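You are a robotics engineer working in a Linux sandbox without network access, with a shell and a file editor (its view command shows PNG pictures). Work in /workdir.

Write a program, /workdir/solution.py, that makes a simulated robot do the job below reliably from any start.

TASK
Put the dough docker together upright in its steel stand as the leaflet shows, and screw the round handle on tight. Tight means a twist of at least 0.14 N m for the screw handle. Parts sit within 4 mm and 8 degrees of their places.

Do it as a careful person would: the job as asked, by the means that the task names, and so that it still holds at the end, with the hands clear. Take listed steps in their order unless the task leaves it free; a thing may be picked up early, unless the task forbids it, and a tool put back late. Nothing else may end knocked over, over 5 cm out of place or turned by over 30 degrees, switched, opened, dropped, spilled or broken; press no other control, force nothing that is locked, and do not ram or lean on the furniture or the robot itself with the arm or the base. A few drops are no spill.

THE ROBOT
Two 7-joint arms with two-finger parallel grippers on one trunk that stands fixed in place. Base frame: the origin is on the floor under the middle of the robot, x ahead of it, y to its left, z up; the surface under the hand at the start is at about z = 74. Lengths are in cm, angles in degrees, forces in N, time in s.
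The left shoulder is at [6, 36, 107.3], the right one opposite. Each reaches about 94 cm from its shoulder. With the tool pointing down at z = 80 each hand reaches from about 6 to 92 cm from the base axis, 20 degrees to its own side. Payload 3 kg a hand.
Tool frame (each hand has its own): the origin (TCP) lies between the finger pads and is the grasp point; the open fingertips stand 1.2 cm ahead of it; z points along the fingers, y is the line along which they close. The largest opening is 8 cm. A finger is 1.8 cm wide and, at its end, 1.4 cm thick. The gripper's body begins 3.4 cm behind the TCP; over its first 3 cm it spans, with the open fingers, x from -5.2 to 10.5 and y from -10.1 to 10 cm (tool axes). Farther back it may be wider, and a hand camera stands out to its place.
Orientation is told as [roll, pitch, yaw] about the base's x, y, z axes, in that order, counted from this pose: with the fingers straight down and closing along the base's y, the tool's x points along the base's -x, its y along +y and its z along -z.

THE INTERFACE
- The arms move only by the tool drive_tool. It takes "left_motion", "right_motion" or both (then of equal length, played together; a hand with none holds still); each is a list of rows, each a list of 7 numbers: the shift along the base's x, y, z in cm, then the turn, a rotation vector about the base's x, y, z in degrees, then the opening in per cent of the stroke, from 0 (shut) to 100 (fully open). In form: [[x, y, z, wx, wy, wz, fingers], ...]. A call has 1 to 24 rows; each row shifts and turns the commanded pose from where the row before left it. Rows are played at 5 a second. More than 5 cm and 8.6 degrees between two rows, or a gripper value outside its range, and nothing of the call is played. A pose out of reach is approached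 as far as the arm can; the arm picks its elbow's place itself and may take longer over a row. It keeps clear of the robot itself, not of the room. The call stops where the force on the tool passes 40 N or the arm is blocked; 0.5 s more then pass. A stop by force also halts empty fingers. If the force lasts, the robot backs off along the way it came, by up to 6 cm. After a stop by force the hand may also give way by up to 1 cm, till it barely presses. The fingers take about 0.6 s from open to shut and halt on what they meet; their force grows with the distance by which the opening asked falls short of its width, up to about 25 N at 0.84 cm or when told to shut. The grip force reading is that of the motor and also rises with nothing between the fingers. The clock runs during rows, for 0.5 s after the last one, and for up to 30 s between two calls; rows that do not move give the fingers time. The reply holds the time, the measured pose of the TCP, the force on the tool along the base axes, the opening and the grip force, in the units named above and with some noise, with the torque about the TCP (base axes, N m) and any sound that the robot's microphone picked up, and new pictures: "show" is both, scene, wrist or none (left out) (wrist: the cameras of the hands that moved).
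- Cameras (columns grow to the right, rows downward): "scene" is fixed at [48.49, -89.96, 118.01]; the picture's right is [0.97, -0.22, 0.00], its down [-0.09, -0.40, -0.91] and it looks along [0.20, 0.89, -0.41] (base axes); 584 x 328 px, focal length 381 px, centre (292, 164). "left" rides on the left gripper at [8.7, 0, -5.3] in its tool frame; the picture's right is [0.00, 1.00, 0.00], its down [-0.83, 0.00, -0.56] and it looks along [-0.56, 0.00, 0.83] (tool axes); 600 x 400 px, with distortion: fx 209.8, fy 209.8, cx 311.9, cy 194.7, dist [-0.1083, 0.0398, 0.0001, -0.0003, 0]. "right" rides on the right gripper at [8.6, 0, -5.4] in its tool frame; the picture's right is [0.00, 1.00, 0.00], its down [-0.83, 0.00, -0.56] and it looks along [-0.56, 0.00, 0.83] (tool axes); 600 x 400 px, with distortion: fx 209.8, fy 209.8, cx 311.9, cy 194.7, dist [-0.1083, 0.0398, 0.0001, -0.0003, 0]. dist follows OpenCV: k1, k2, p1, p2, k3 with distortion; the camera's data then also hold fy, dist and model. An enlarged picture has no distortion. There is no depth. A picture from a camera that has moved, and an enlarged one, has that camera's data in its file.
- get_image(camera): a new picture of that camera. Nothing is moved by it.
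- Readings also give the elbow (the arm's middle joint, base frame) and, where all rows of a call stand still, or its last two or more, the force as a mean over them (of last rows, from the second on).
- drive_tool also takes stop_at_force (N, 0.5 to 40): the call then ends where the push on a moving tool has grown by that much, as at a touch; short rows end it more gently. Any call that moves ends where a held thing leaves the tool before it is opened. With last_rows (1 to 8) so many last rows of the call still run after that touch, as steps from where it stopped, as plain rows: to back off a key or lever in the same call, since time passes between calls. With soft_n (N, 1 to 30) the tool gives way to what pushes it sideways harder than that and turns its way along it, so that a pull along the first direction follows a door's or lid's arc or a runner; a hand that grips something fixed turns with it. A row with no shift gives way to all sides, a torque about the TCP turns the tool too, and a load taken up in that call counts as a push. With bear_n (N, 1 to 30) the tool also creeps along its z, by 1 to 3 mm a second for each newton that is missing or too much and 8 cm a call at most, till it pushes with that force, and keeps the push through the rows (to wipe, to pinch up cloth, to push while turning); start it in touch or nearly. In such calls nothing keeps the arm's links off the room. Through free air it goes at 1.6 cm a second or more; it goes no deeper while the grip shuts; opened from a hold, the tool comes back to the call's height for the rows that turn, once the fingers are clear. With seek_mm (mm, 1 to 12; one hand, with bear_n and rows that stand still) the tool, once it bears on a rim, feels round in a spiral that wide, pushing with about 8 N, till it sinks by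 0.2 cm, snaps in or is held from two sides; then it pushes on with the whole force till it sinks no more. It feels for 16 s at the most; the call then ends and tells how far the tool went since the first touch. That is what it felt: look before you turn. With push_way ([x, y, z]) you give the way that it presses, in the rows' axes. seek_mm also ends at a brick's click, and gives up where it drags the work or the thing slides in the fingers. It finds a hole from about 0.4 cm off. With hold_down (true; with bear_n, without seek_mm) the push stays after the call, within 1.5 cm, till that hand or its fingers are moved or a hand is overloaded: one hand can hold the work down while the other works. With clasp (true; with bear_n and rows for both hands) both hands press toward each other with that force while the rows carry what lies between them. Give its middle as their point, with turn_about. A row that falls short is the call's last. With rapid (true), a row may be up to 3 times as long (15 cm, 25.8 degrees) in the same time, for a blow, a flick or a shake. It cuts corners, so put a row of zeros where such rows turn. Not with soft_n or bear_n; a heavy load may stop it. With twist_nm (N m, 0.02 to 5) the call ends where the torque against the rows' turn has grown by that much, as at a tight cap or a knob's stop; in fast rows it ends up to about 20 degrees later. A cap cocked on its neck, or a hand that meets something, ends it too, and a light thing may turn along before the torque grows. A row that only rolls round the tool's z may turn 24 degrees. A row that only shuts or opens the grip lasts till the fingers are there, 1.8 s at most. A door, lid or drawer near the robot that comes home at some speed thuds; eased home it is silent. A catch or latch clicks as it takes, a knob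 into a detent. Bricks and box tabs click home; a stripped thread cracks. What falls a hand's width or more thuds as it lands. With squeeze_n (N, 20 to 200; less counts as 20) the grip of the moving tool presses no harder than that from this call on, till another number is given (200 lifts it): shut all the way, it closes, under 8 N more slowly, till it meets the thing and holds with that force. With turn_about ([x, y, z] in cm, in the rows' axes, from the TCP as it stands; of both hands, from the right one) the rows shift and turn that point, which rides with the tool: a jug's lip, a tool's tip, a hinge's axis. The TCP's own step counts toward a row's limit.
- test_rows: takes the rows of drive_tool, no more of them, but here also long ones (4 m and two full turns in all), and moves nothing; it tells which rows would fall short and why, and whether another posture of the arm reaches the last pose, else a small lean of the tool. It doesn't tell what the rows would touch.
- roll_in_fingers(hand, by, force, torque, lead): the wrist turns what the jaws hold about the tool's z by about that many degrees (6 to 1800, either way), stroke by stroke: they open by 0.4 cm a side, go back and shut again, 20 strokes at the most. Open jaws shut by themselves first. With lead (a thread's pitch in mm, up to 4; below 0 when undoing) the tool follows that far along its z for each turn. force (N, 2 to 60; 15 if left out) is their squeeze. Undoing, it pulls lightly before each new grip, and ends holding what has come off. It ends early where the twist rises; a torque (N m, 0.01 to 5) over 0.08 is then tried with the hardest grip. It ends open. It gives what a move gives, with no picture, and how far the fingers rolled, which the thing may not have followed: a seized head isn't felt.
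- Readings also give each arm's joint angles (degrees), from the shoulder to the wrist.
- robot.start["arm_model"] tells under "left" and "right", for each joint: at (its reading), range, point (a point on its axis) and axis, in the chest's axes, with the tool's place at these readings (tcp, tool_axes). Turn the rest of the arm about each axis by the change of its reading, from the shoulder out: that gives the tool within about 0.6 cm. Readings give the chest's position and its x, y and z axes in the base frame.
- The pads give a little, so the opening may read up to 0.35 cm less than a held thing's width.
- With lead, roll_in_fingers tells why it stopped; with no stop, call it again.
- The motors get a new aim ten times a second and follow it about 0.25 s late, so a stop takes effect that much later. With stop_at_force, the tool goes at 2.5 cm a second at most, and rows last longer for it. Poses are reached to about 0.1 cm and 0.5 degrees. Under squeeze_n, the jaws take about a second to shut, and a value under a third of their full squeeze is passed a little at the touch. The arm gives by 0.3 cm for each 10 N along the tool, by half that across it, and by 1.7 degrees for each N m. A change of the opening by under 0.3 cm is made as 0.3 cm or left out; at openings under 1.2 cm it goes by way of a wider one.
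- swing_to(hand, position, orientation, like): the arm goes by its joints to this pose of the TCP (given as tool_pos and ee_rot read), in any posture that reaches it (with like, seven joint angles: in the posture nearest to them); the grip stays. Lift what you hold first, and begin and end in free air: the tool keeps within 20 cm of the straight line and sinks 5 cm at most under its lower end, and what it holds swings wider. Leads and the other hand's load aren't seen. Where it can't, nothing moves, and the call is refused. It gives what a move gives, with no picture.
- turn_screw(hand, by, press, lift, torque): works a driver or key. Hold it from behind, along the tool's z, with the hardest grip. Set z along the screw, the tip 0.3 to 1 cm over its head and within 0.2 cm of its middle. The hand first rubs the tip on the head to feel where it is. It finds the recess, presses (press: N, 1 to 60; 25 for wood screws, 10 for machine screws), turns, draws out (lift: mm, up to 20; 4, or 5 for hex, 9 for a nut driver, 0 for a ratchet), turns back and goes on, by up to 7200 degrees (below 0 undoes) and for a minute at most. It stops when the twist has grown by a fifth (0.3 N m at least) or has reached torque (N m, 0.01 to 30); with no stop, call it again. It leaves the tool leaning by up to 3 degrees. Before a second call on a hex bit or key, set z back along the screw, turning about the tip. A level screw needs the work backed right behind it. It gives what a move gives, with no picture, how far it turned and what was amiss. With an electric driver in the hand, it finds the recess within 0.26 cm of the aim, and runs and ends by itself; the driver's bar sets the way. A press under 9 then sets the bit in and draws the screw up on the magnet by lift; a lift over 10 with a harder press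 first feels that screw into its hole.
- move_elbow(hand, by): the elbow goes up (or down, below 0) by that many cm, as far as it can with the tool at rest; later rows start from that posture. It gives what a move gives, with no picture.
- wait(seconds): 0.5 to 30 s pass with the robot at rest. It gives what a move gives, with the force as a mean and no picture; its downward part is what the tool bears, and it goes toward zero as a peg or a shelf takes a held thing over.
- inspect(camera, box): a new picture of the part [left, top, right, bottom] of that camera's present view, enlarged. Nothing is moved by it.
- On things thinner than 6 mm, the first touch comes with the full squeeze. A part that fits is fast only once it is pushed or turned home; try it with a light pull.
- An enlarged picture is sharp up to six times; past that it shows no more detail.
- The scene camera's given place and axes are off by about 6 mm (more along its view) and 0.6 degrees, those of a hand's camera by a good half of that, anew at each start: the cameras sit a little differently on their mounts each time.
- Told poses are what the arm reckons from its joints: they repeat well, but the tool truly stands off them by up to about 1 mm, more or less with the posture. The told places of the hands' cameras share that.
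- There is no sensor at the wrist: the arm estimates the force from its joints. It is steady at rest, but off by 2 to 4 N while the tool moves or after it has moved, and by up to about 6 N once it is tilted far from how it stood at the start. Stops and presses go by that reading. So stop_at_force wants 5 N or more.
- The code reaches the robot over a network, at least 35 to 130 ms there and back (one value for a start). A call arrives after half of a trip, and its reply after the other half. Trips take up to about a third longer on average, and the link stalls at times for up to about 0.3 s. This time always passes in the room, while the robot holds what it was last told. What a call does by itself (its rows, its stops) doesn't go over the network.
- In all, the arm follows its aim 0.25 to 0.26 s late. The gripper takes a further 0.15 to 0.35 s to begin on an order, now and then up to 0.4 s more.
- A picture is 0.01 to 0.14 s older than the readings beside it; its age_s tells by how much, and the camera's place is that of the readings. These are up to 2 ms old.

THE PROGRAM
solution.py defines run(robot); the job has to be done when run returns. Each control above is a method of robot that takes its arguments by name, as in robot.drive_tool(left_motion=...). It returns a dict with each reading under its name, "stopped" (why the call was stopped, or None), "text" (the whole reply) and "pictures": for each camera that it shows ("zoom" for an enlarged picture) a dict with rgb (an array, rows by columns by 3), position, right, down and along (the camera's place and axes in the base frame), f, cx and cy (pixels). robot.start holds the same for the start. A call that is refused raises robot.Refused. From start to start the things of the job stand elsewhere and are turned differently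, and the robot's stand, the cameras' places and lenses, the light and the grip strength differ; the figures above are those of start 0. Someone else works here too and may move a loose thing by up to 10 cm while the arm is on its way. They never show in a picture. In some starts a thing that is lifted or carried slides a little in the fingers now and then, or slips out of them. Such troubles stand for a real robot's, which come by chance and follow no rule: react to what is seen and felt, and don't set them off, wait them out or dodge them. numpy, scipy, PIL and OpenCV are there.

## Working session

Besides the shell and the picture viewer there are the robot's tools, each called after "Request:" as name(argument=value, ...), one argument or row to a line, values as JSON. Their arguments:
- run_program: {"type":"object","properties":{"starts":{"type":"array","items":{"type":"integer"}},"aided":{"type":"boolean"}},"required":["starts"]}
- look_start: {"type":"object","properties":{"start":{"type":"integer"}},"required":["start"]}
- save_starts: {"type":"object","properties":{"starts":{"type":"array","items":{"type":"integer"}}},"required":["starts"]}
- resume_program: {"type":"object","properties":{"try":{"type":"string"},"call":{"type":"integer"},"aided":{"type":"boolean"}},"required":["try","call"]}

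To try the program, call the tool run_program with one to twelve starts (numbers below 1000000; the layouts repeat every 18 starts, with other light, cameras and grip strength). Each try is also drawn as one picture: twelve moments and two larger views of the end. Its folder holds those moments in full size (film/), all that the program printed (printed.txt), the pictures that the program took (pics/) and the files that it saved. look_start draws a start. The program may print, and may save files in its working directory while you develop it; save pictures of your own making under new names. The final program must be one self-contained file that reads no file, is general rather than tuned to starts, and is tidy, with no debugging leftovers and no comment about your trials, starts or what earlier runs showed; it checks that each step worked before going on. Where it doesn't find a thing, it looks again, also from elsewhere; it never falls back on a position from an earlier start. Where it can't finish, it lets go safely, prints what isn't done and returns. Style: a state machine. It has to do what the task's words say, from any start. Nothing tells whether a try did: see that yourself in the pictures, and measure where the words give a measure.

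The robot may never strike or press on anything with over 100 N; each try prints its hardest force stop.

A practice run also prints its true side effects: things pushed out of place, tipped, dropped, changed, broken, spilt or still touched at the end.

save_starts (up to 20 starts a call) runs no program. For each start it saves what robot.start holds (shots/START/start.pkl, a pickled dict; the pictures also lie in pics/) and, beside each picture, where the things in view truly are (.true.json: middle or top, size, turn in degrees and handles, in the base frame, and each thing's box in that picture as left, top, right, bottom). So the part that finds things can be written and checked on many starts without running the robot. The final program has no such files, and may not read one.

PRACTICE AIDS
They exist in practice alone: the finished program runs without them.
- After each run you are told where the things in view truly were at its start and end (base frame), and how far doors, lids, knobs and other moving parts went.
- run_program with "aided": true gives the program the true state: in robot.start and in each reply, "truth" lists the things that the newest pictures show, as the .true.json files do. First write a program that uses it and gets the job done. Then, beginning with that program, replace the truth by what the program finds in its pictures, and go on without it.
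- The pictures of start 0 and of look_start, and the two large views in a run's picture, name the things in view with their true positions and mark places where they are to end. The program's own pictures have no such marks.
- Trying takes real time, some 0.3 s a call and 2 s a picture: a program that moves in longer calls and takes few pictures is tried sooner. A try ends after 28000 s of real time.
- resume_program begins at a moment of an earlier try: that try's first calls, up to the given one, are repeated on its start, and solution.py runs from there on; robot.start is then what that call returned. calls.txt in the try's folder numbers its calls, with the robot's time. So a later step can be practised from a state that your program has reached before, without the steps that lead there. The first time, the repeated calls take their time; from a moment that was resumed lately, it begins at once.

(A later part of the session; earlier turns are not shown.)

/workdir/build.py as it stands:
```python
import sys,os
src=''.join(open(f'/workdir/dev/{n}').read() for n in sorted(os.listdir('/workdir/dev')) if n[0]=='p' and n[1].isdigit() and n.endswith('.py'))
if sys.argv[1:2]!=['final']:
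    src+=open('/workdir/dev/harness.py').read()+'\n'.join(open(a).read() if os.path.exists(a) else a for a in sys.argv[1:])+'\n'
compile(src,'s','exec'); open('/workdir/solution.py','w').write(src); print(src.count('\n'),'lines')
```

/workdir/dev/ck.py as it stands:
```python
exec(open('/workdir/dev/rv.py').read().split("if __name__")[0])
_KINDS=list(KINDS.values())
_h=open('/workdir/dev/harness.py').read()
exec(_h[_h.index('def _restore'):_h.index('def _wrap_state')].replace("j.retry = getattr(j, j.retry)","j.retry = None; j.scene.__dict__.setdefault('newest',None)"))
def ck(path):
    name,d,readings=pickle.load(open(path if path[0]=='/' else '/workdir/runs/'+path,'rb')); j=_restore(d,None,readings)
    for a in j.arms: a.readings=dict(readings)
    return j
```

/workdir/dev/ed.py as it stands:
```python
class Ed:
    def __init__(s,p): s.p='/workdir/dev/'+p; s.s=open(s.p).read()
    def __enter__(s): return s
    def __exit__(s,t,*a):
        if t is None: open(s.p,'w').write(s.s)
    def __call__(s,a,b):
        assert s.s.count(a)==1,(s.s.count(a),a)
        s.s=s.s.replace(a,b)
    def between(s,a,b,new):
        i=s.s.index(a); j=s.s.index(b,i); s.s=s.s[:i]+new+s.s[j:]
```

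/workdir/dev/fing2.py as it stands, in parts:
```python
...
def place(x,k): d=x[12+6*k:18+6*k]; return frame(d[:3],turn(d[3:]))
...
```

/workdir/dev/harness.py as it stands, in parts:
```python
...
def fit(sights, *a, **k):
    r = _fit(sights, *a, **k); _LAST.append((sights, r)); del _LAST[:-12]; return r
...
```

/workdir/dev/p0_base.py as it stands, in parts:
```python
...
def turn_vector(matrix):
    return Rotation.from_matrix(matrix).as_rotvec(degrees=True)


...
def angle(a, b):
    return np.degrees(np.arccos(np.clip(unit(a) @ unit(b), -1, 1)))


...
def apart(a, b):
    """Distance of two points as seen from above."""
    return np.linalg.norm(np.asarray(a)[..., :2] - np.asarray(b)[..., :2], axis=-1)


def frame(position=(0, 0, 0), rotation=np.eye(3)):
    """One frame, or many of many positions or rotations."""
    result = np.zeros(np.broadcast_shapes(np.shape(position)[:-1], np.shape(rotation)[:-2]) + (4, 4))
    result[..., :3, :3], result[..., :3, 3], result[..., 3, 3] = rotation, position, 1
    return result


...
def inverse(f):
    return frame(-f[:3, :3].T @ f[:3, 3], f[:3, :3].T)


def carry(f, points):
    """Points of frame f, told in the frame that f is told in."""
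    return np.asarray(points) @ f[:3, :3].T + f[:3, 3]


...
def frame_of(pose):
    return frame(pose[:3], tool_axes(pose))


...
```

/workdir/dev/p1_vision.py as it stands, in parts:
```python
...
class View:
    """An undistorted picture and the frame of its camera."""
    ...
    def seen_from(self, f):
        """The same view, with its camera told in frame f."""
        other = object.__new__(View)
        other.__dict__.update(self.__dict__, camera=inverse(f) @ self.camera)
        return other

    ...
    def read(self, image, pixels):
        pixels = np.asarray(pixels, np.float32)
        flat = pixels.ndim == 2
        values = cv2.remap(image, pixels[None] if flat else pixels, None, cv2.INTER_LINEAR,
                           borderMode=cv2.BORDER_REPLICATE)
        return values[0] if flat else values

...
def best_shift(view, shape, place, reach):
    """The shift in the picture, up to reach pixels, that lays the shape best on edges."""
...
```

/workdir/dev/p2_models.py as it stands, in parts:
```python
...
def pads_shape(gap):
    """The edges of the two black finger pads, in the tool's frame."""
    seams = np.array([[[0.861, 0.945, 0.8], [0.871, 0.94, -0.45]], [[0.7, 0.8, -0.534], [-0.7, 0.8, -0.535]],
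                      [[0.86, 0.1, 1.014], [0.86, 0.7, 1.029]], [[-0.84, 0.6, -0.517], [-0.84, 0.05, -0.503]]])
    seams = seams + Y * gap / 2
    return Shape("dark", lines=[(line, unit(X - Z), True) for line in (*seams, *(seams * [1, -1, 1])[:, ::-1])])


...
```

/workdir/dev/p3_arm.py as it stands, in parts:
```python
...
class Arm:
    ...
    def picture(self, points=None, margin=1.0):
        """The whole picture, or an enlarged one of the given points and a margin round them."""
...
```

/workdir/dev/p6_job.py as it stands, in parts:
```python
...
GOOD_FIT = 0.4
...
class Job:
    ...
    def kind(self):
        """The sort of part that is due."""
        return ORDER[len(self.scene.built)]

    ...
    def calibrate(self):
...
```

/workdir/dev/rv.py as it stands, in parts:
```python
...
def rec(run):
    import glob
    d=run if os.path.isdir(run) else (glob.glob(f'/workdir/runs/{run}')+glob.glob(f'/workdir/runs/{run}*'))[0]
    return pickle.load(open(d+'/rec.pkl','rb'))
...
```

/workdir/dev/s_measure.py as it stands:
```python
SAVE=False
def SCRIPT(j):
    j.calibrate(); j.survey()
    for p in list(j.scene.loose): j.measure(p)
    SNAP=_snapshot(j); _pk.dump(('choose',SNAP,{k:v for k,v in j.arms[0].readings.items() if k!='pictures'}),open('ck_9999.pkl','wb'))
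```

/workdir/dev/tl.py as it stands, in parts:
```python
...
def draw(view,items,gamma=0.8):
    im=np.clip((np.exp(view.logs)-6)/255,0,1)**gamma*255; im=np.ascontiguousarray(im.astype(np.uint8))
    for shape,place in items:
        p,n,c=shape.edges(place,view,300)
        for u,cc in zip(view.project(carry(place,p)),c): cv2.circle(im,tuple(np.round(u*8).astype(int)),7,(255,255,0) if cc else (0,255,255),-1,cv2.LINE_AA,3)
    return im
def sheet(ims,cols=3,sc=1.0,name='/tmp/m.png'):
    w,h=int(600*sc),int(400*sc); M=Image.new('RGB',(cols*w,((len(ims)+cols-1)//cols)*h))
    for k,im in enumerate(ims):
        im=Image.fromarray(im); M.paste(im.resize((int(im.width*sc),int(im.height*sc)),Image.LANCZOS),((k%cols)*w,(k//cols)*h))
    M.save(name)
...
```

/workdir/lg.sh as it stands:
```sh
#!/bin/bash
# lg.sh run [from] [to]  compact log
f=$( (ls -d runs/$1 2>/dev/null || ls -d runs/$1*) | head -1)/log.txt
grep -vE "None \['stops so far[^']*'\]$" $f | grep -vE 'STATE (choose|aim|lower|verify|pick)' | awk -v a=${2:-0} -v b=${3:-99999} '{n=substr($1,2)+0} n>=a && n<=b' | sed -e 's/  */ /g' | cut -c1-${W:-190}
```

Request:
run_program(
  starts=[18,19,20,21,22,23,24,25,26],
  aided=true,
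)

```text
start 18: the program ran to its end; ended at 84 s after 76 calls; force stops 0; side effects: none; picture: runs/013_start18/film.png
truly, at the start (base frame, cm): docker axle middle [76.4, -26.9, 85.0], turned -92.0 degrees; guide wheel middle [57.4, -31.8, 75.6], turned 12.0 degrees; pin wheel middle [78.4, 15.0, 75.9], turned 12.0 degrees; spacer middle [77.9, -31.2, 75.7], turned 56.0 degrees; pin wheel middle [53.1, 22.6, 74.7], turned 158.0 degrees; spacer middle [77.2, -39.8, 75.7], turned 6.0 degrees; pin wheel middle [68.9, 12.9, 75.9], turned 16.0 degrees; spacer middle [80.9, -24.3, 75.7], turned 114.0 degrees; pin wheel middle [68.5, 22.2, 75.9], turned 51.0 degrees; guide wheel middle [48.5, -40.6, 74.5], turned -44.0 degrees; screw handle middle [63.0, -16.5, 75.2], turned -116.0 degrees; axle board middle [69.2, -32.2, 76.1], turned -92.0 degrees; pin wheel board middle [68.5, 15.5, 75.0], turned -90.0 degrees; docker stand middle [69.5, -8.5, 76.6], turned -90.0 degrees
truly, at the end (base frame, cm): docker axle middle [76.4, -26.9, 85.0], turned -92.0 degrees; guide wheel middle [57.4, -31.8, 75.6], turned 12.0 degrees; pin wheel middle [78.4, 15.0, 75.9], turned 12.0 degrees; spacer middle [77.9, -31.2, 75.7], turned 56.0 degrees; pin wheel middle [53.1, 22.6, 74.7], turned 158.0 degrees; spacer middle [77.2, -39.8, 75.7], turned 6.0 degrees; pin wheel middle [68.9, 12.9, 75.9], turned 16.0 degrees; spacer middle [80.9, -24.3, 75.7], turned 114.0 degrees; pin wheel middle [68.5, 22.2, 75.9], turned 51.0 degrees; guide wheel middle [48.5, -40.6, 74.5], turned -44.0 degrees; screw handle middle [63.0, -16.5, 75.2], turned -116.0 degrees; docker stand middle [69.5, -8.5, 76.6], turned -90.0 degrees; pin wheel board middle [68.5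, 15.5, 75.0], turned -90.0 degrees; docker leaflet middle [95.6, -8.1, 87.3], turned -89.0 degrees; sprinkles middle [48.5, 69.5, 77.3], turned 0.0 degrees; axle board middle [69.2, -32.2, 76.1], turned -92.0 degrees

start 19: the program ran to its end; ended at 88 s after 84 calls; force stops 0; side effects: none; picture: runs/013_start19/film.png
truly, at the start (base frame, cm): docker axle middle [70.5, -22.0, 85.0], turned -90.0 degrees; guide wheel middle [53.4, -24.1, 75.7], turned 81.0 degrees; pin wheel middle [58.8, 10.9, 75.9], turned -139.0 degrees; spacer middle [61.2, -16.8, 75.2], turned -36.0 degrees; pin wheel middle [48.3, 26.1, 74.7], turned 23.0 degrees; spacer middle [61.7, -38.2, 75.1], turned -164.0 degrees; pin wheel middle [68.3, 10.7, 75.9], turned 136.0 degrees; spacer middle [77.9, -33.9, 74.5], turned 56.0 degrees; pin wheel middle [64.1, 23.8, 75.9], turned 146.0 degrees; guide wheel middle [55.1, -36.3, 75.7], turned 104.0 degrees; screw handle middle [64.8, -29.5, 76.4], turned -74.0 degrees; axle board middle [63.5, -27.5, 76.1], turned -90.0 degrees; pin wheel board middle [62.7, 19.8, 75.0], turned -90.0 degrees; docker stand middle [64.5, -3.5, 76.6], turned -90.0 degrees; docker leaflet middle [90.9, -8.2, 87.3], turned -91.0 degrees
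truly, at the end (base frame, cm): docker axle middle [70.5, -22.0, 85.0], turned -90.0 degrees; guide wheel middle [53.4, -24.1, 75.7], turned 81.0 degrees; pin wheel middle [58.8, 10.9, 75.9], turned -139.0 degrees; spacer middle [61.2, -16.8, 75.2], turned -36.0 degrees; pin wheel middle [48.3, 26.1, 74.7], turned 23.0 degrees; spacer middle [61.7, -38.2, 75.1], turned -164.0 degrees; pin wheel middle [68.3, 10.7, 75.9], turned 136.0 degrees; spacer middle [77.9, -33.9, 74.5], turned 56.0 degrees; pin wheel middle [64.1, 23.8, 75.9], turned 146.0 degrees; guide wheel middle [55.1, -36.3, 75.7], turned 104.0 degrees; screw handle middle [64.8, -29.5, 76.4], turned -74.0 degrees; docker stand middle [64.5, -3.5, 76.6], turned -90.0 degrees; docker leaflet middle [90.9, -8.2, 87.3], turned -91.0 degrees; axle board middle [63.5, -27.5, 76.1], turned -90.0 degrees; pin wheel board middle [62.7, 19.8, 75.0], turned -90.0 degrees

start 20: the program ran to its end; ended at 106 s after 96 calls; force stops 0; side effects: none; picture: runs/013_start20/film.png
truly, at the start (base frame, cm): docker axle middle [70.4, -16.5, 85.0], turned -89.0 degrees; guide wheel middle [56.7, -11.8, 75.6], turned 81.0 degrees; pin wheel middle [61.4, 17.1, 75.9], turned 155.0 degrees; spacer middle [50.3, -17.8, 75.0], turned 74.0 degrees; pin wheel middle [55.0, 35.0, 75.7], turned -117.0 degrees; spacer middle [63.6, -24.1, 75.7], turned 166.0 degrees; pin wheel middle [72.4, 22.2, 75.9], turned -49.0 degrees; spacer middle [74.1, -13.1, 75.7], turned 5.0 degrees; pin wheel middle [70.5, 30.9, 75.9], turned 10.0 degrees; guide wheel middle [51.8, -27.7, 75.7], turned 26.0 degrees; screw handle middle [72.3, -21.4, 76.4], turned 119.0 degrees; docker stand middle [64.5, 1.5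, 76.6], turned -90.0 degrees; axle board middle [63.5, -22.1, 76.1], turned -89.0 degrees; pin wheel board middle [62.9, 25.2, 75.0], turned -84.0 degrees; docker leaflet middle [90.6, -0.5, 87.3], turned -89.0 degrees
truly, at the end (base frame, cm): docker axle middle [70.4, -16.5, 85.0], turned -89.0 degrees; guide wheel middle [56.7, -11.8, 75.6], turned 81.0 degrees; pin wheel middle [61.4, 17.1, 75.9], turned 155.0 degrees; spacer middle [50.3, -17.8, 75.0], turned 74.0 degrees; pin wheel middle [55.0, 35.0, 75.7], turned -117.0 degrees; spacer middle [63.6, -24.1, 75.7], turned 166.0 degrees; pin wheel middle [72.4, 22.2, 75.9], turned -49.0 degrees; spacer middle [74.1, -13.1, 75.7], turned 5.0 degrees; pin wheel middle [70.5, 30.9, 75.9], turned 10.0 degrees; guide wheel middle [51.8, -27.7, 75.7], turned 26.0 degrees; screw handle middle [72.3, -21.4, 76.4], turned 119.0 degrees; docker leaflet middle [90.6, -0.5, 87.3], turned -89.0 degrees; axle board middle [63.5, -22.1, 76.1], turned -89.0 degrees; docker stand middle [64.5, 1.5, 76.6], turned -90.0 degrees; pin wheel board middle [62.9, 25.2, 75.0], turned -84.0 degrees

start 21: the program ran to its end; ended at 84 s after 76 calls; force stops 0; side effects: none; picture: runs/013_start21/film.png
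truly, at the start (base frame, cm): docker axle middle [75.9, -28.3, 85.0], turned -92.0 degrees; guide wheel middle [79.3, -42.0, 75.7], turned 152.0 degrees; pin wheel middle [65.0, 10.2, 75.9], turned -43.0 degrees; spacer middle [64.4, -34.2, 75.7], turned -101.0 degrees; pin wheel middle [64.8, 30.7, 74.7], turned -124.0 degrees; spacer middle [80.0, -25.6, 75.7], turned 25.0 degrees; pin wheel middle [79.1, 11.5, 75.4], turned -161.0 degrees; spacer middle [71.3, -38.7, 75.7], turned -56.0 degrees; pin wheel middle [71.3, 21.7, 75.9], turned -89.0 degrees; guide wheel middle [59.5, -39.8, 75.7], turned -165.0 degrees; screw handle middle [71.1, -33.2, 76.4], turned 111.0 degrees; docker stand middle [69.5, -8.5, 76.6], turned -90.0 degrees; pin wheel board middle [67.4, 17.1, 75.0], turned -89.0 degrees; axle board middle [68.8, -33.6, 76.1], turned -92.0 degrees
truly, at the end (base frame, cm): docker axle middle [75.9, -28.3, 85.0], turned -92.0 degrees; guide wheel middle [79.3, -42.0, 75.7], turned 152.0 degrees; pin wheel middle [65.0, 10.2, 75.9], turned -43.0 degrees; spacer middle [64.4, -34.2, 75.7], turned -101.0 degrees; pin wheel middle [64.8, 30.7, 74.7], turned -124.0 degrees; spacer middle [80.0, -25.6, 75.7], turned 25.0 degrees; pin wheel middle [79.1, 11.5, 75.4], turned -161.0 degrees; spacer middle [71.3, -38.7, 75.7], turned -56.0 degrees; pin wheel middle [71.3, 21.7, 75.9], turned -89.0 degrees; guide wheel middle [59.5, -39.8, 75.7], turned -165.0 degrees; screw handle middle [71.1, -33.2, 76.4], turned 111.0 degrees; docker stand middle [69.5, -8.5, 76.6], turned -90.0 degrees; docker leaflet middle [95.3, -11.2, 87.3], turned -93.0 degrees; axle board middle [68.8, -33.6, 76.1], turned -92.0 degrees; pin wheel board middle [67.4, 17.1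, 75.0], turned -89.0 degrees; sprinkles middle [48.5, 69.5, 77.3], turned 0.0 degrees

start 22: the program ran to its end; ended at 100 s after 92 calls; force stops 0; side effects: none; picture: runs/013_start22/film.png
truly, at the start (base frame, cm): docker axle middle [70.5, -22.0, 85.0], turned -90.0 degrees; guide wheel middle [66.5, -37.2, 75.7], turned -178.0 degrees; pin wheel middle [57.5, 16.1, 75.9], turned -81.0 degrees; spacer middle [65.4, -21.0, 75.7], turned 59.0 degrees; pin wheel middle [48.3, 27.0, 74.7], turned 89.0 degrees; spacer middle [58.5, -22.8, 75.7], turned 105.0 degrees; pin wheel middle [74.0, 16.4, 75.9], turned 159.0 degrees; spacer middle [74.0, -35.5, 75.7], turned -21.0 degrees; pin wheel middle [63.1, 30.5, 75.9], turned -37.0 degrees; guide wheel middle [45.5, -31.6, 74.5], turned 164.0 degrees; screw handle middle [59.8, -33.2, 76.4], turned 36.0 degrees; axle board middle [63.5, -27.5, 76.1], turned -90.0 degrees; pin wheel board middle [62.6, 22.0, 75.0], turned -81.0 degrees; docker stand middle [64.5, -3.5, 76.6], turned -90.0 degrees
truly, at the end (base frame, cm): docker axle middle [70.5, -22.0, 85.0], turned -90.0 degrees; guide wheel middle [66.5, -37.2, 75.7], turned -178.0 degrees; pin wheel middle [57.5, 16.1, 75.9], turned -81.0 degrees; spacer middle [65.4, -21.0, 75.7], turned 59.0 degrees; pin wheel middle [48.3, 27.0, 74.7], turned 89.0 degrees; spacer middle [58.5, -22.8, 75.7], turned 105.0 degrees; pin wheel middle [74.0, 16.4, 75.9], turned 159.0 degrees; spacer middle [74.0, -35.5, 75.7], turned -21.0 degrees; pin wheel middle [63.1, 30.5, 75.9], turned -37.0 degrees; guide wheel middle [45.5, -31.6, 74.5], turned 164.0 degrees; screw handle middle [59.8, -33.2, 76.4], turned 36.0 degrees; axle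 board middle [63.5, -27.5, 76.1], turned -90.0 degrees; pin wheel board middle [62.6, 22.0, 75.0], turned -81.0 degrees

start 23: the program ran to its end; ended at 92 s after 84 calls; force stops 0; side effects: none; picture: runs/013_start23/film.png
truly, at the start (base frame, cm): docker axle middle [70.5, -27.0, 85.0], turned -90.0 degrees; guide wheel middle [51.4, -24.8, 75.5], turned -121.0 degrees; pin wheel middle [56.7, 5.7, 75.9], turned 8.0 degrees; spacer middle [63.0, -38.7, 75.7], turned -70.0 degrees; pin wheel middle [47.7, 18.2, 74.7], turned 66.0 degrees; spacer middle [67.4, -42.0, 75.7], turned 51.0 degrees; pin wheel middle [73.0, 10.0, 75.9], turned -180.0 degrees; spacer middle [74.7, -37.3, 75.7], turned -151.0 degrees; pin wheel middle [66.8, 23.0, 75.9], turned -54.0 degrees; guide wheel middle [52.6, -34.7, 75.7], turned 115.0 degrees; screw handle middle [54.9, -49.7, 75.2], turned -131.0 degrees; pin wheel board middle [63.5, 15.5, 75.0], turned -90.0 degrees; axle board middle [63.5, -32.5, 76.1], turned -90.0 degrees; docker stand middle [64.5, -8.5, 76.6], turned -90.0 degrees; docker leaflet middle [90.2, -6.5, 87.3], turned -91.0 degrees
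truly, at the end (base frame, cm): docker axle middle [70.5, -27.0, 85.0], turned -90.0 degrees; guide wheel middle [51.4, -24.8, 75.5], turned -121.0 degrees; pin wheel middle [56.7, 5.7, 75.9], turned 8.0 degrees; spacer middle [63.0, -38.7, 75.7], turned -70.0 degrees; pin wheel middle [47.7, 18.2, 74.7], turned 66.0 degrees; spacer middle [67.4, -42.0, 75.7], turned 51.0 degrees; pin wheel middle [73.0, 10.0, 75.9], turned -180.0 degrees; spacer middle [74.7, -37.3, 75.7], turned -151.0 degrees; pin wheel middle [66.8, 23.0, 75.9], turned -54.0 degrees; guide wheel middle [52.6, -34.7, 75.7], turned 115.0 degrees; screw handle middle [54.9, -49.7, 75.2], turned -131.0 degrees; axle board middle [63.5, -32.5, 76.1], turned -90.0 degrees; pin wheel board middle [63.5, 15.5, 75.0], turned -90.0 degrees; sprinkles middle [43.5, 69.5, 77.3], turned 0.0 degrees

start 24: the program ran to its end; ended at 82 s after 76 calls; force stops 0; side effects: none; picture: runs/013_start24/film.png
truly, at the start (base frame, cm): docker axle middle [75.0, -22.4, 85.0], turned -88.0 degrees; guide wheel middle [56.9, -23.0, 75.7], turned -13.0 degrees; pin wheel middle [66.4, 13.3, 75.9], turned 100.0 degrees; spacer middle [64.3, -26.0, 75.7], turned 150.0 degrees; pin wheel middle [63.8, 33.0, 75.0], turned -51.0 degrees; spacer middle [81.0, -21.1, 74.5], turned 81.0 degrees; pin wheel middle [76.8, 16.8, 75.9], turned 176.0 degrees; spacer middle [80.6, -25.3, 74.5], turned 29.0 degrees; pin wheel middle [78.0, 29.0, 75.9], turned -47.0 degrees; guide wheel middle [61.3, -36.2, 75.7], turned -139.0 degrees; screw handle middle [76.2, -36.7, 76.4], turned 116.0 degrees; docker stand middle [69.5, -3.5, 76.6], turned -90.0 degrees; axle board middle [68.1, -28.1, 76.1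], turned -88.0 degrees; pin wheel board middle [69.1, 21.6, 75.0], turned -85.0 degrees
truly, at the end (base frame, cm): docker axle middle [75.0, -22.4, 85.0], turned -88.0 degrees; guide wheel middle [56.9, -23.0, 75.7], turned -13.0 degrees; pin wheel middle [66.4, 13.3, 75.9], turned 100.0 degrees; spacer middle [64.3, -26.0, 75.7], turned 150.0 degrees; pin wheel middle [63.8, 33.0, 75.0], turned -51.0 degrees; spacer middle [81.0, -21.1, 74.5], turned 81.0 degrees; pin wheel middle [76.8, 16.8, 75.9], turned 176.0 degrees; spacer middle [80.6, -25.3, 74.5], turned 29.0 degrees; pin wheel middle [78.0, 29.0, 75.9], turned -47.0 degrees; guide wheel middle [61.3, -36.2, 75.7], turned -139.0 degrees; screw handle middle [76.2, -36.7, 76.4], turned 116.0 degrees; axle board middle [68.1, -28.1, 76.1], turned -88.0 degrees; pin wheel board middle [69.1, 21.6, 75.0], turned -85.0 degrees

start 25: the program ran to its end; ended at 22 s after 25 calls; force stops 0; side effects: none; picture: runs/013_start25/film.png
truly, at the start (base frame, cm): docker axle middle [75.5, -22.0, 85.0], turned -90.0 degrees; guide wheel middle [80.1, -37.6, 75.5], turned 84.0 degrees; pin wheel middle [60.6, 13.0, 75.9], turned -94.0 degrees; spacer middle [61.1, -26.8, 75.7], turned -106.0 degrees; pin wheel middle [58.8, 31.7, 75.4], turned -86.0 degrees; spacer middle [55.9, -29.0, 75.0], turned 159.0 degrees; pin wheel middle [77.9, 9.3, 75.4], turned -34.0 degrees; spacer middle [79.6, -20.8, 75.7], turned 176.0 degrees; pin wheel middle [74.2, 27.4, 75.9], turned -19.0 degrees; guide wheel middle [61.8, -34.4, 75.7], turned 8.0 degrees; screw handle middle [67.6, -29.1, 76.4], turned -70.0 degrees; pin wheel board middle [68.5, 20.5, 75.0], turned -90.0 degrees; axle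 board middle [68.5, -27.5, 76.1], turned -90.0 degrees; docker stand middle [69.5, -3.5, 76.6], turned -90.0 degrees
truly, at the end (base frame, cm): docker axle middle [75.5, -22.0, 85.0], turned -90.0 degrees; guide wheel middle [80.1, -37.6, 75.5], turned 84.0 degrees; pin wheel middle [60.6, 13.0, 75.9], turned -94.0 degrees; spacer middle [61.1, -26.8, 75.7], turned -106.0 degrees; pin wheel middle [58.8, 31.7, 75.4], turned -86.0 degrees; spacer middle [55.9, -29.0, 75.0], turned 159.0 degrees; pin wheel middle [77.9, 9.3, 75.4], turned -34.0 degrees; spacer middle [79.6, -20.8, 75.7], turned 176.0 degrees; pin wheel middle [74.2, 27.4, 75.9], turned -19.0 degrees; guide wheel middle [61.8, -34.4, 75.7], turned 8.0 degrees; screw handle middle [67.6, -29.1, 76.4], turned -70.0 degrees; pin wheel board middle [68.5, 20.5, 75.0], turned -90.0 degrees; docker stand middle [69.5, -3.5, 76.6], turned -90.0 degrees; axle board middle [68.5, -27.5, 76.1], turned -90.0 degrees
Traceback (most recent call last):
  File "solution.py", line 1589, in run
    job = Job(proxy); (SCRIPT or (lambda j: j.run(j.calibrate)))(job)
                      ~~~~~~~~~~~~~~~~~~~~~~~~~~~~~~~~~~~~~~~~~~^^^^^
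  File "solution.py", line 1596, in SCRIPT
    j.calibrate(); j.survey()
    ~~~~~~~~~~~^^
  File "solution.py", line 1576, in g
    try: return f(s)
                ~^^^
  File "solution.py", line 1270, in calibrate
    raise Setback(f"the {arm.side} camera can't make out its own fingers")
<run_path>.Setback: the left camera can't make out its own fingers

start 26: the program ran to its end; ended at 89 s after 84 calls; force stops 0; side effects: none; picture: runs/013_start26/film.png
truly, at the start (base frame, cm): docker axle middle [70.5, -27.0, 85.0], turned -90.0 degrees; guide wheel middle [60.4, -23.1, 75.7], turned 174.0 degrees; pin wheel middle [56.9, 9.3, 75.9], turned -85.0 degrees; spacer middle [66.0, -42.1, 75.7], turned 28.0 degrees; pin wheel middle [54.8, 23.9, 75.9], turned -76.0 degrees; spacer middle [66.0, -31.4, 75.7], turned -90.0 degrees; pin wheel middle [70.4, 10.5, 75.9], turned 135.0 degrees; spacer middle [52.4, -31.8, 75.7], turned 53.0 degrees; pin wheel middle [67.9, 26.2, 75.5], turned 179.0 degrees; guide wheel middle [51.4, -39.0, 75.5], turned 45.0 degrees; screw handle middle [58.9, -33.6, 76.4], turned -152.0 degrees; docker stand middle [64.5, -8.5, 76.6], turned -90.0 degrees; axle board middle [63.5, -32.5, 76.1], turned -90.0 degrees; pin wheel board middle [62.4, 14.8, 75.0], turned -85.0 degrees; docker leaflet middle [91.3, -6.1, 87.3], turned -90.0 degrees
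truly, at the end (base frame, cm): docker axle middle [70.5, -27.0, 85.0], turned -90.0 degrees; guide wheel middle [60.4, -23.1, 75.7], turned 174.0 degrees; pin wheel middle [56.9, 9.3, 75.9], turned -85.0 degrees; spacer middle [66.0, -42.1, 75.7], turned 28.0 degrees; pin wheel middle [54.8, 23.9, 75.9], turned -76.0 degrees; spacer middle [66.0, -31.4, 75.7], turned -90.0 degrees; pin wheel middle [70.4, 10.5, 75.9], turned 135.0 degrees; spacer middle [52.4, -31.8, 75.7], turned 53.0 degrees; pin wheel middle [67.9, 26.2, 75.5], turned 179.0 degrees; guide wheel middle [51.4, -39.0, 75.5], turned 45.0 degrees; screw handle middle [58.9, -33.6, 76.4], turned -152.0 degrees; axle board middle [63.5, -32.5, 76.1], turned -90.0 degrees; pin wheel board middle [62.4, 14.8, 75.0], turned -85.0 degrees; sprinkles middle [43.5, 69.5, 77.3], turned 0.0 degrees
```

```bash
cd /workdir; ./lg.sh 013_start25 | head -8; cat > dev/ev.py <<'E'
exec(open('/workdir/dev/ck.py').read())
import glob
for d in sys.argv[1:]:
    if not os.path.exists(d+'/ck_9999.pkl'): continue
    j=ck(os.path.abspath(d)+'/ck_9999.pkl'); R=rec(d); T={}
    for n,k,r in [(0,0,R['start'])]+R['rec']:
        for t in r.get('truth',[]) if isinstance(r,dict) else []: T[t['name'],tuple(np.round(np.array(t['centre'])/1.5))]=t
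    out=[]; used=set()
    for p in j.scene.loose:
        nm={'axle':'docker axle','handle':'screw handle'}.get(p.kind.name,p.kind.name)
        k,t=min(((k,t) for k,t in T.items() if k[0]==nm),key=lambda kt:apart(kt[1]['centre'],p.middle))
        e=p.middle-t['centre']; tl=angle(p.place[:3,2],Z); used.add(k)
        out.append((p.kind.name[:3],np.hypot(*e[:2]),e[2],tl,t['tilt']))
    sc=[f[3] for f in R['fits']]
    print(os.path.basename(d),len(out),' '.join(f'{n}{a:.2f}/{z:+.2f}'+(f'[{t:.0f}v{tt}]' if tt or t>2 else '') for n,a,z,t,tt in out))
    print('     calib',[l.split('score')[1].strip() for l in open(d+'/log.txt') if 'calib ' in l],'fails',[(f[0],f[2][:2,3].round(),round(f[3],2)) for f in R['fits'] if f[3]<.5][:6])
E
python3 dev/ev.py runs/013_*; python3 - <<'E'
exec(open('/workdir/dev/rv.py').read())
R=rec('013_start25'); idx=[i for i,(n,k,r) in enumerate(R['rec']) if n=='inspect'][:6]
sheet([R['rec'][i][2]['pictures']['zoom']['rgb'] for i in idx],3,.7)
E
```

```text
[0 t0] STATE calibrate 0
[7 t7] calib left [ 0.15 -0.33 -0.07] [0.25 0.69 0.74] score 0.02
[13 t12] calib left [ 0.2 -0.65 -0.37] [ 0.53 0.44 -0.67] score 0.07
[19 t17] calib left [0.19 0.08 0.16] [0.9 0.88 2.9 ] score 0.08
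[25 t22] calib left [ 0.13 -0.67 -0.49] [ 0.66 0.76 -0.97] score 0.18
[25 t22] SETBACK the left camera can't make out its own fingers
[25 t22] Traceback (most recent call last):
 File "solution.py", line 1589, in run
013_start18 11 axl0.08/-0.00 gui0.09/-0.02[27v26] gui0.17/-0.06 spa0.08/+0.04 spa0.08/+0.05 spa0.12/-0.10 pin0.04/+0.14 pin0.15/+0.15 pin0.17/+0.15 pin0.13/+0.09 han0.05/+0.08[90v90]
     calib ['0.97', '0.94'] fails []
013_start19 11 axl0.10/+0.01 gui0.16/-0.05 gui0.16/+0.00 spa0.16/-0.03[51v50] spa0.11/+0.06[52v52] spa0.30/-0.24[1v180] pin0.10/+0.27 pin0.16/+0.26 pin0.13/+0.26 pin0.11/+0.19 han0.10/+0.01[90v90]
     calib ['0.83', '0.96'] fails [('pin wheel', array([ 98., -28.]), np.float64(0.13)), ('pin wheel', array([ 98., -28.]), np.float64(0.14)), ('pin wheel', array([ 98., -28.]), np.float64(0.12))]
013_start20 11 axl0.06/-0.05 gui0.07/-0.01[29v28] gui0.05/-0.03[26v27] spa0.12/-0.15 spa0.11/-0.05 spa0.18/-0.18[89v90] pin0.15/+0.20 pin0.11/+0.22 pin0.06/+0.26 pin0.14/+0.13[34v34] han0.14/-0.06[90v90]
     calib ['0.95', '0.92'] fails [('pin wheel', array([55., 35.]), np.float64(0.24)), ('pin wheel', array([55., 35.]), np.float64(0.28)), ('pin wheel', array([55., 35.]), np.float64(0.26)), ('pin wheel', array([55., 35.]), np.float64(0.49)), ('pin wheel', array([97., 20.]), np.float64(0.11)), ('pin wheel', array([97., 19.]), np.float64(0.2))]
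013_start21 11 axl0.11/-0.01 gui0.13/-0.02 gui0.18/-0.03 spa0.17/+0.05 spa0.21/+0.03 spa0.25/-0.17 pin0.03/+0.10 pin0.11/+0.13 pin0.02/+0.06 pin0.02/+0.10[28v29] han0.17/-0.03[90v90]
     calib ['0.93', '0.94'] fails []
013_start22 11 axl0.08/-0.04 gui0.08/-0.02 gui0.13/-0.08 spa0.13/-0.06 spa0.13/-0.12 spa0.04/+0.05 pin0.16/+0.16 pin0.15/+0.19 pin0.04/+0.21 pin0.07/+0.13 han0.15/-0.00[91v90]
     calib ['0.95', '0.41'] fails [('pin wheel', array([96., 22.]), np.float64(0.21)), ('pin wheel', array([96., 21.]), np.float64(0.19)), ('pin wheel', array([ 97., -17.]), np.float64(0.09)), ('pin wheel', array([ 98., -18.]), np.float64(0.15)), ('pin wheel', array([ 97., -18.]), np.float64(0.18)), ('pin wheel', array([ 96., -19.]), np.float64(0.1))]
013_start23 11 axl0.02/-0.04 gui0.05/-0.04 gui0.08/-0.08[23v23] spa0.01/-0.10 spa0.01/-0.05 spa0.09/-0.20 pin0.33/+0.19 pin0.16/+0.20 pin0.11/+0.17 pin0.09/+0.22 han0.07/-0.15[90v90]
     calib ['0.97', '0.97'] fails [('pin wheel', array([ 95., -26.]), np.float64(0.18)), ('pin wheel', array([ 98., -25.]), np.float64(0.19)), ('pin wheel', array([ 97., -25.]), np.float64(0.21)), ('pin wheel', array([ 97., -26.]), np.float64(0.18))]
013_start24 11 axl0.04/+0.01 gui0.02/-0.04 gui0.08/-0.05 spa0.08/+0.01 spa0.07/-0.29 spa0.01/-0.08 pin0.15/+0.21 pin0.07/+0.19 pin0.12/+0.23 pin0.11/+0.12[17v17] han0.07/-0.13[90v90]
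     calib ['0.93', '0.94'] fails [('spacer', array([ 81., -21.]), np.float64(0.29))]
013_start26 11 axl0.10/+0.04 gui0.10/-0.03 gui0.12/+0.04[24v24] spa0.16/+0.04 spa0.17/-0.07 spa0.10/-0.02 pin0.13/+0.15 pin0.21/+0.19 pin0.12/+0.12 pin0.18/+0.08[30v30] han0.11/+0.03[90v90]
     calib ['0.94', '0.93'] fails [('pin wheel', array([ 97., -26.]), np.float64(0.1)), ('pin wheel', array([ 98., -26.]), np.float64(0.13)), ('pin wheel', array([ 99., -25.]), np.float64(0.15)), ('pin wheel', array([101., -26.]), np.float64(0.11)), ('pin wheel', array([ 99., -26.]), np.float64(0.09)), ('pin wheel', array([ 99., -25.]), np.float64(0.19))]
```

View /tmp/m.png

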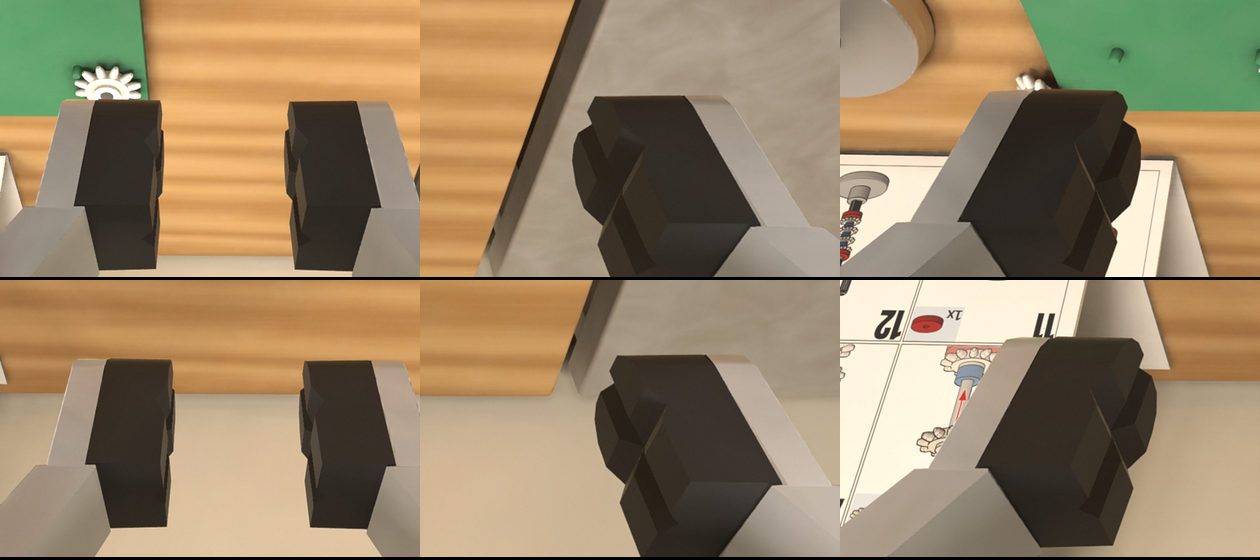

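```bash
cd /workdir && cat > dev/t7.py <<'E'
exec(open('/workdir/dev/rv.py').read().split("if __name__")[0])
import glob
def calsets(d):
    R=rec(d); out=[]; cur=[]; last=None
    for n,k,r in R['rec'][:40]:
        if n=='drive_tool': last=r
        if n=='get_image': break
        if n=='inspect':
            h=k['camera']; tool=frame_of(np.r_[last[h+'_tool_pos'],last[h+'_ee_rot']])
            v=View(r['pictures']['zoom']).seen_from(tool); cur.append((v,pads_shape(last[h+'_finger_gap'])))
            if len(cur)==3: out.append((os.path.basename(d)+h,cur)); cur=[]
    return out
if __name__=='__main__':
    ims=[]
    for name,S in calsets('runs/013_start25')[:1]+calsets('runs/013_start22')[1:]:
        spread = [0.4, 0.4, 0.4, 0.3, 0.3, 0.3]
        print([best_shift(v,s,np.eye(4),min(.8*v.f/np.linalg.norm(v.camera[:3,3]),110)) for v,s in S],[v.f for v,s in S])
        a,sa=fit(S,np.eye(4),spread,reaches=(12,8,5),search=.8); b,sb=fit(S,a,spread,reaches=(6,4,3,3),slack=.05)
        print(name,a[:3,3],sa,b[:3,3],sb)
        ims+=[draw(v,[(s,np.eye(4))]) for v,s in S]+[draw(v,[(s,b)]) for v,s in S]
    sheet(ims,3,.6)
E
python3 dev/t7.py
```

```text
[array([ 2.187, 54.686]), array([-32.031, -16.016]), array([-32.547,  59.669])] [834.3, 1018.4, 1034.8]
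013_start25left [-0.357 -0.191 -0.146] 0.018472424292518354 [-0.336 -0.211 -0.171] 0.019948730469969325
[array([-15.171, -13.004]), array([-64.302,  34.83 ]), array([8.059, 0.   ])] [824.5, 1018.4, 1021.1]
013_start22right [-0.646 -0.29   0.349] 0.04244640017004885 [-0.661 -0.374  0.512] 0.40531792593549193
```

View /tmp/m.png

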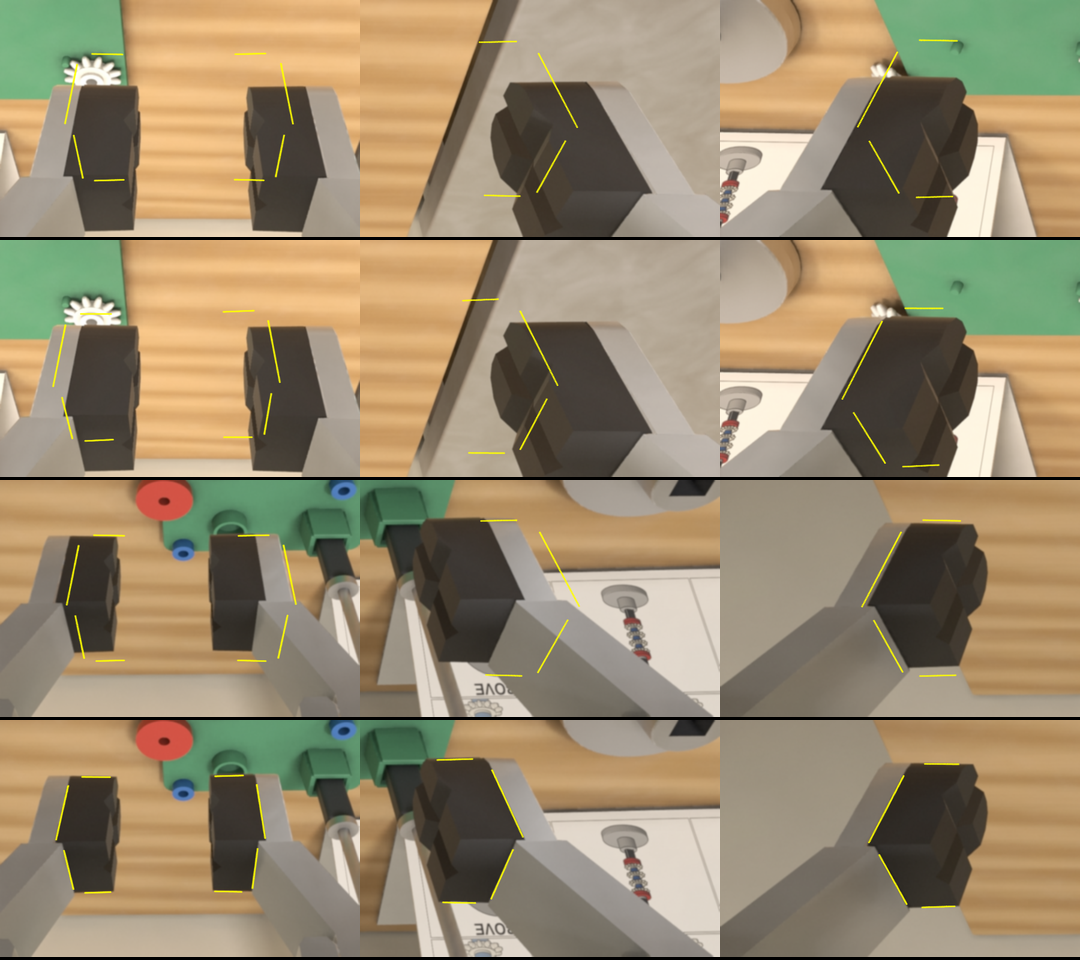

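```bash
cd /workdir && python3 - <<'E'
exec(open('/workdir/dev/ed.py').read())
with Ed('p3_arm.py') as e:
    e("view = View(self.picture(carry(self.tool, pads), 0.4), self.tone)","view = View(self.picture(carry(self.tool, pads), 0.8), self.tone)")
    e.between("        spread = [0.4, 0.4, 0.4, 0.3, 0.3, 0.3]","        self.correction = inverse(self.mount)","""        seen, score = fit_pads(sights, self.mount[:3, 2])
""")
    e("""        self.correction = inverse(self.mount) @ inverse(seen) @ self.mount
        return score
""","""        if score > 0.65:
            self.correction = inverse(self.mount) @ inverse(seen) @ self.mount
        return score > 0.65
""")
    e('''whose places are known."""''','''whose places are known; False if that fails."""''')
    e('''class Arm:
''','''def fit_pads(sights, along):
    """Where the finger pads seem to be for a camera that sits off its told place, most of all along its view."""
    spread, found = [0.4, 0.4, 0.4, 0.3, 0.3, 0.3], []
    for depth in np.arange(-1.8, 1.9, 0.3):
        seen, _ = fit(sights, frame(depth * along), spread, reaches=(16, 12, 8, 5), search=1.3, slack=3)
        for reaches in ((16, 10, 6), (6, 4, 3, 3)):
            seen, score = fit(sights, frame(seen[:3, 3]), spread, reaches, slack=0.05)
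        found.append((seen, score))
    return max(found, key=lambda result: result[1])


class Arm:
''')
with Ed('p6_job.py') as e:
    e("if arm.calibrate() > GOOD_FIT:","if arm.calibrate():")
E
cat > dev/t8.py <<'E'
exec(open('/workdir/dev/t7.py').read().split("if __name__")[0])
for d in sorted(glob.glob('runs/01[23]*'))+['runs/008_start4']:
    for name,S in calsets(d):
        t=time.time(); along=np.array([-.56,0,.83]); spread=[.4,.4,.4,.3,.3,.3]; res=[]
        for depth in np.arange(-1.8, 1.9, 0.3):
            seen, _ = fit(S, frame(depth * along), spread, reaches=(16, 12, 8, 5), search=1.3, slack=3)
            for reaches in ((16, 10, 6), (6, 4, 3, 3)):
                seen, score = fit(S, frame(seen[:3, 3]), spread, reaches, slack=0.05)
            res.append((score,seen))
        sc,b=max(res,key=lambda r:r[0])
        print(f'{name:18s}',b[:3,3].round(2),turn_vector(b[:3,:3]).round(2),f'{sc:.2f}',''.join('#' if r[0]>sc-.05 else '.' for r in res),f'{time.time()-t:.1f}s')
E
python3 dev/t8.py
```

```text
Traceback (most recent call last):
  File "/workdir/dev/t8.py", line 1, in <module>
    exec(open('/workdir/dev/t7.py').read().split("if __name__")[0])
    ~~~~^^^^^^^^^^^^^^^^^^^^^^^^^^^^^^^^^^^^^^^^^^^^^^^^^^^^^^^^^^^
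  File "<string>", line 1
    exec(open('/workdir/dev/rv.py').read().split("
                                                 ^
SyntaxError: unterminated string literal (detected at line 1)
```

```bash
cd /workdir && sed -i "1s|.*|exec(open('/workdir/dev/t7.py').read().split('\\\\nif __name__')[0])|" dev/t8.py && python3 dev/t8.py
```

```text
012_start1left     [ 0.1   0.17 -0.08] [0.09 0.17 0.23] 0.98 .###########. 0.4s
012_start1right    [ 0.04  0.25 -0.34] [-0.3   0.14 -0.17] 0.96 ..########... 0.4s
012_start12left    [ 0.21 -0.06 -0.34] [-0.1   0.07  0.09] 0.93 .##########.. 0.4s
012_start12right   [ 0.16  0.21 -0.04] [-0.01  0.33 -0.  ] 0.96 ..##########. 0.4s
013_start18left    [ 0.19 -0.05 -0.05] [-0.24  0.7   0.4 ] 0.96 ..########### 0.5s
013_start18right   [ 0.07 -0.29 -0.57] [-0.45  0.04 -0.12] 0.94 .#######..... 0.5s
013_start19left    [-0.   -0.2  -0.23] [ 0.12  0.24 -0.02] 0.83 ###########.. 0.4s
013_start19right   [ 0.09 -0.16  0.04] [ 0.27  0.24 -0.07] 0.96 ...#######... 0.4s
013_start20left    [-0.09 -0.04  0.05] [-0.28  0.08 -0.35] 0.95 ..########### 0.4s
013_start20right   [ 0.31 -0.02  0.01] [ 0.47  0.29 -0.05] 0.92 ..########### 0.4s
013_start21left    [ 0.2  -0.27 -0.53] [ 0.23  0.26 -0.1 ] 0.94 ..########... 0.4s
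013_start21right   [-0.26 -0.11  0.51] [0.12 0.28 0.  ] 0.94 ....########. 0.4s
013_start22left    [-0.12  0.14  0.06] [-0.16 -0.09 -0.2 ] 0.95 ....########. 0.4s
013_start22right   [-0.66 -0.37  0.52] [ 0.16 -0.06 -0.7 ] 0.97 ....######### 0.4s
013_start23left    [0.23 0.38 0.23] [-0.55  0.26 -0.19] 0.97 ...########## 0.4s
013_start23right   [ 0.21 -0.03 -0.38] [ 0.2  -0.12 -0.26] 0.97 .##########.. 0.4s
013_start24left    [ 0.24  0.37 -0.43] [-0.    0.23  0.04] 0.93 .########.... 0.4s
013_start24right   [-0.7   0.1  -0.16] [ 0.24 -0.11  0.11] 0.94 ...#######... 0.4s
013_start25left    [ 0.41  0.24 -1.03] [-0.23 -0.16  0.28] 0.86 ######....... 0.4s
013_start25left    [ 0.43  0.22 -1.05] [-0.23 -0.22  0.31] 0.91 #######...... 0.5s
013_start25left    [ 0.43  0.2  -1.03] [-0.27 -0.04  0.32] 0.90 ######....... 0.5s
013_start25left    [ 0.43  0.22 -1.02] [-0.21 -0.08  0.33] 0.93 #######...... 0.5s
013_start26left    [-0.19 -0.1  -0.26] [0.21 0.1  0.19] 0.94 ...########.. 0.4s
013_start26right   [ 0.17  0.23 -0.58] [-0.05 -0.05 -0.07] 0.93 #########.... 0.5s
008_start4left     [-0.12 -0.27 -0.34] [ 0.01 -0.31  0.  ] 0.96 ..#######.... 0.4s
008_start4right    [0.11 0.07 0.  ] [ 0.25  0.4  -0.09] 0.96 ...########.. 0.4s
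```

```bash
cd /workdir && python3 build.py dev/s_measure.py
```

```text
1609 lines
```

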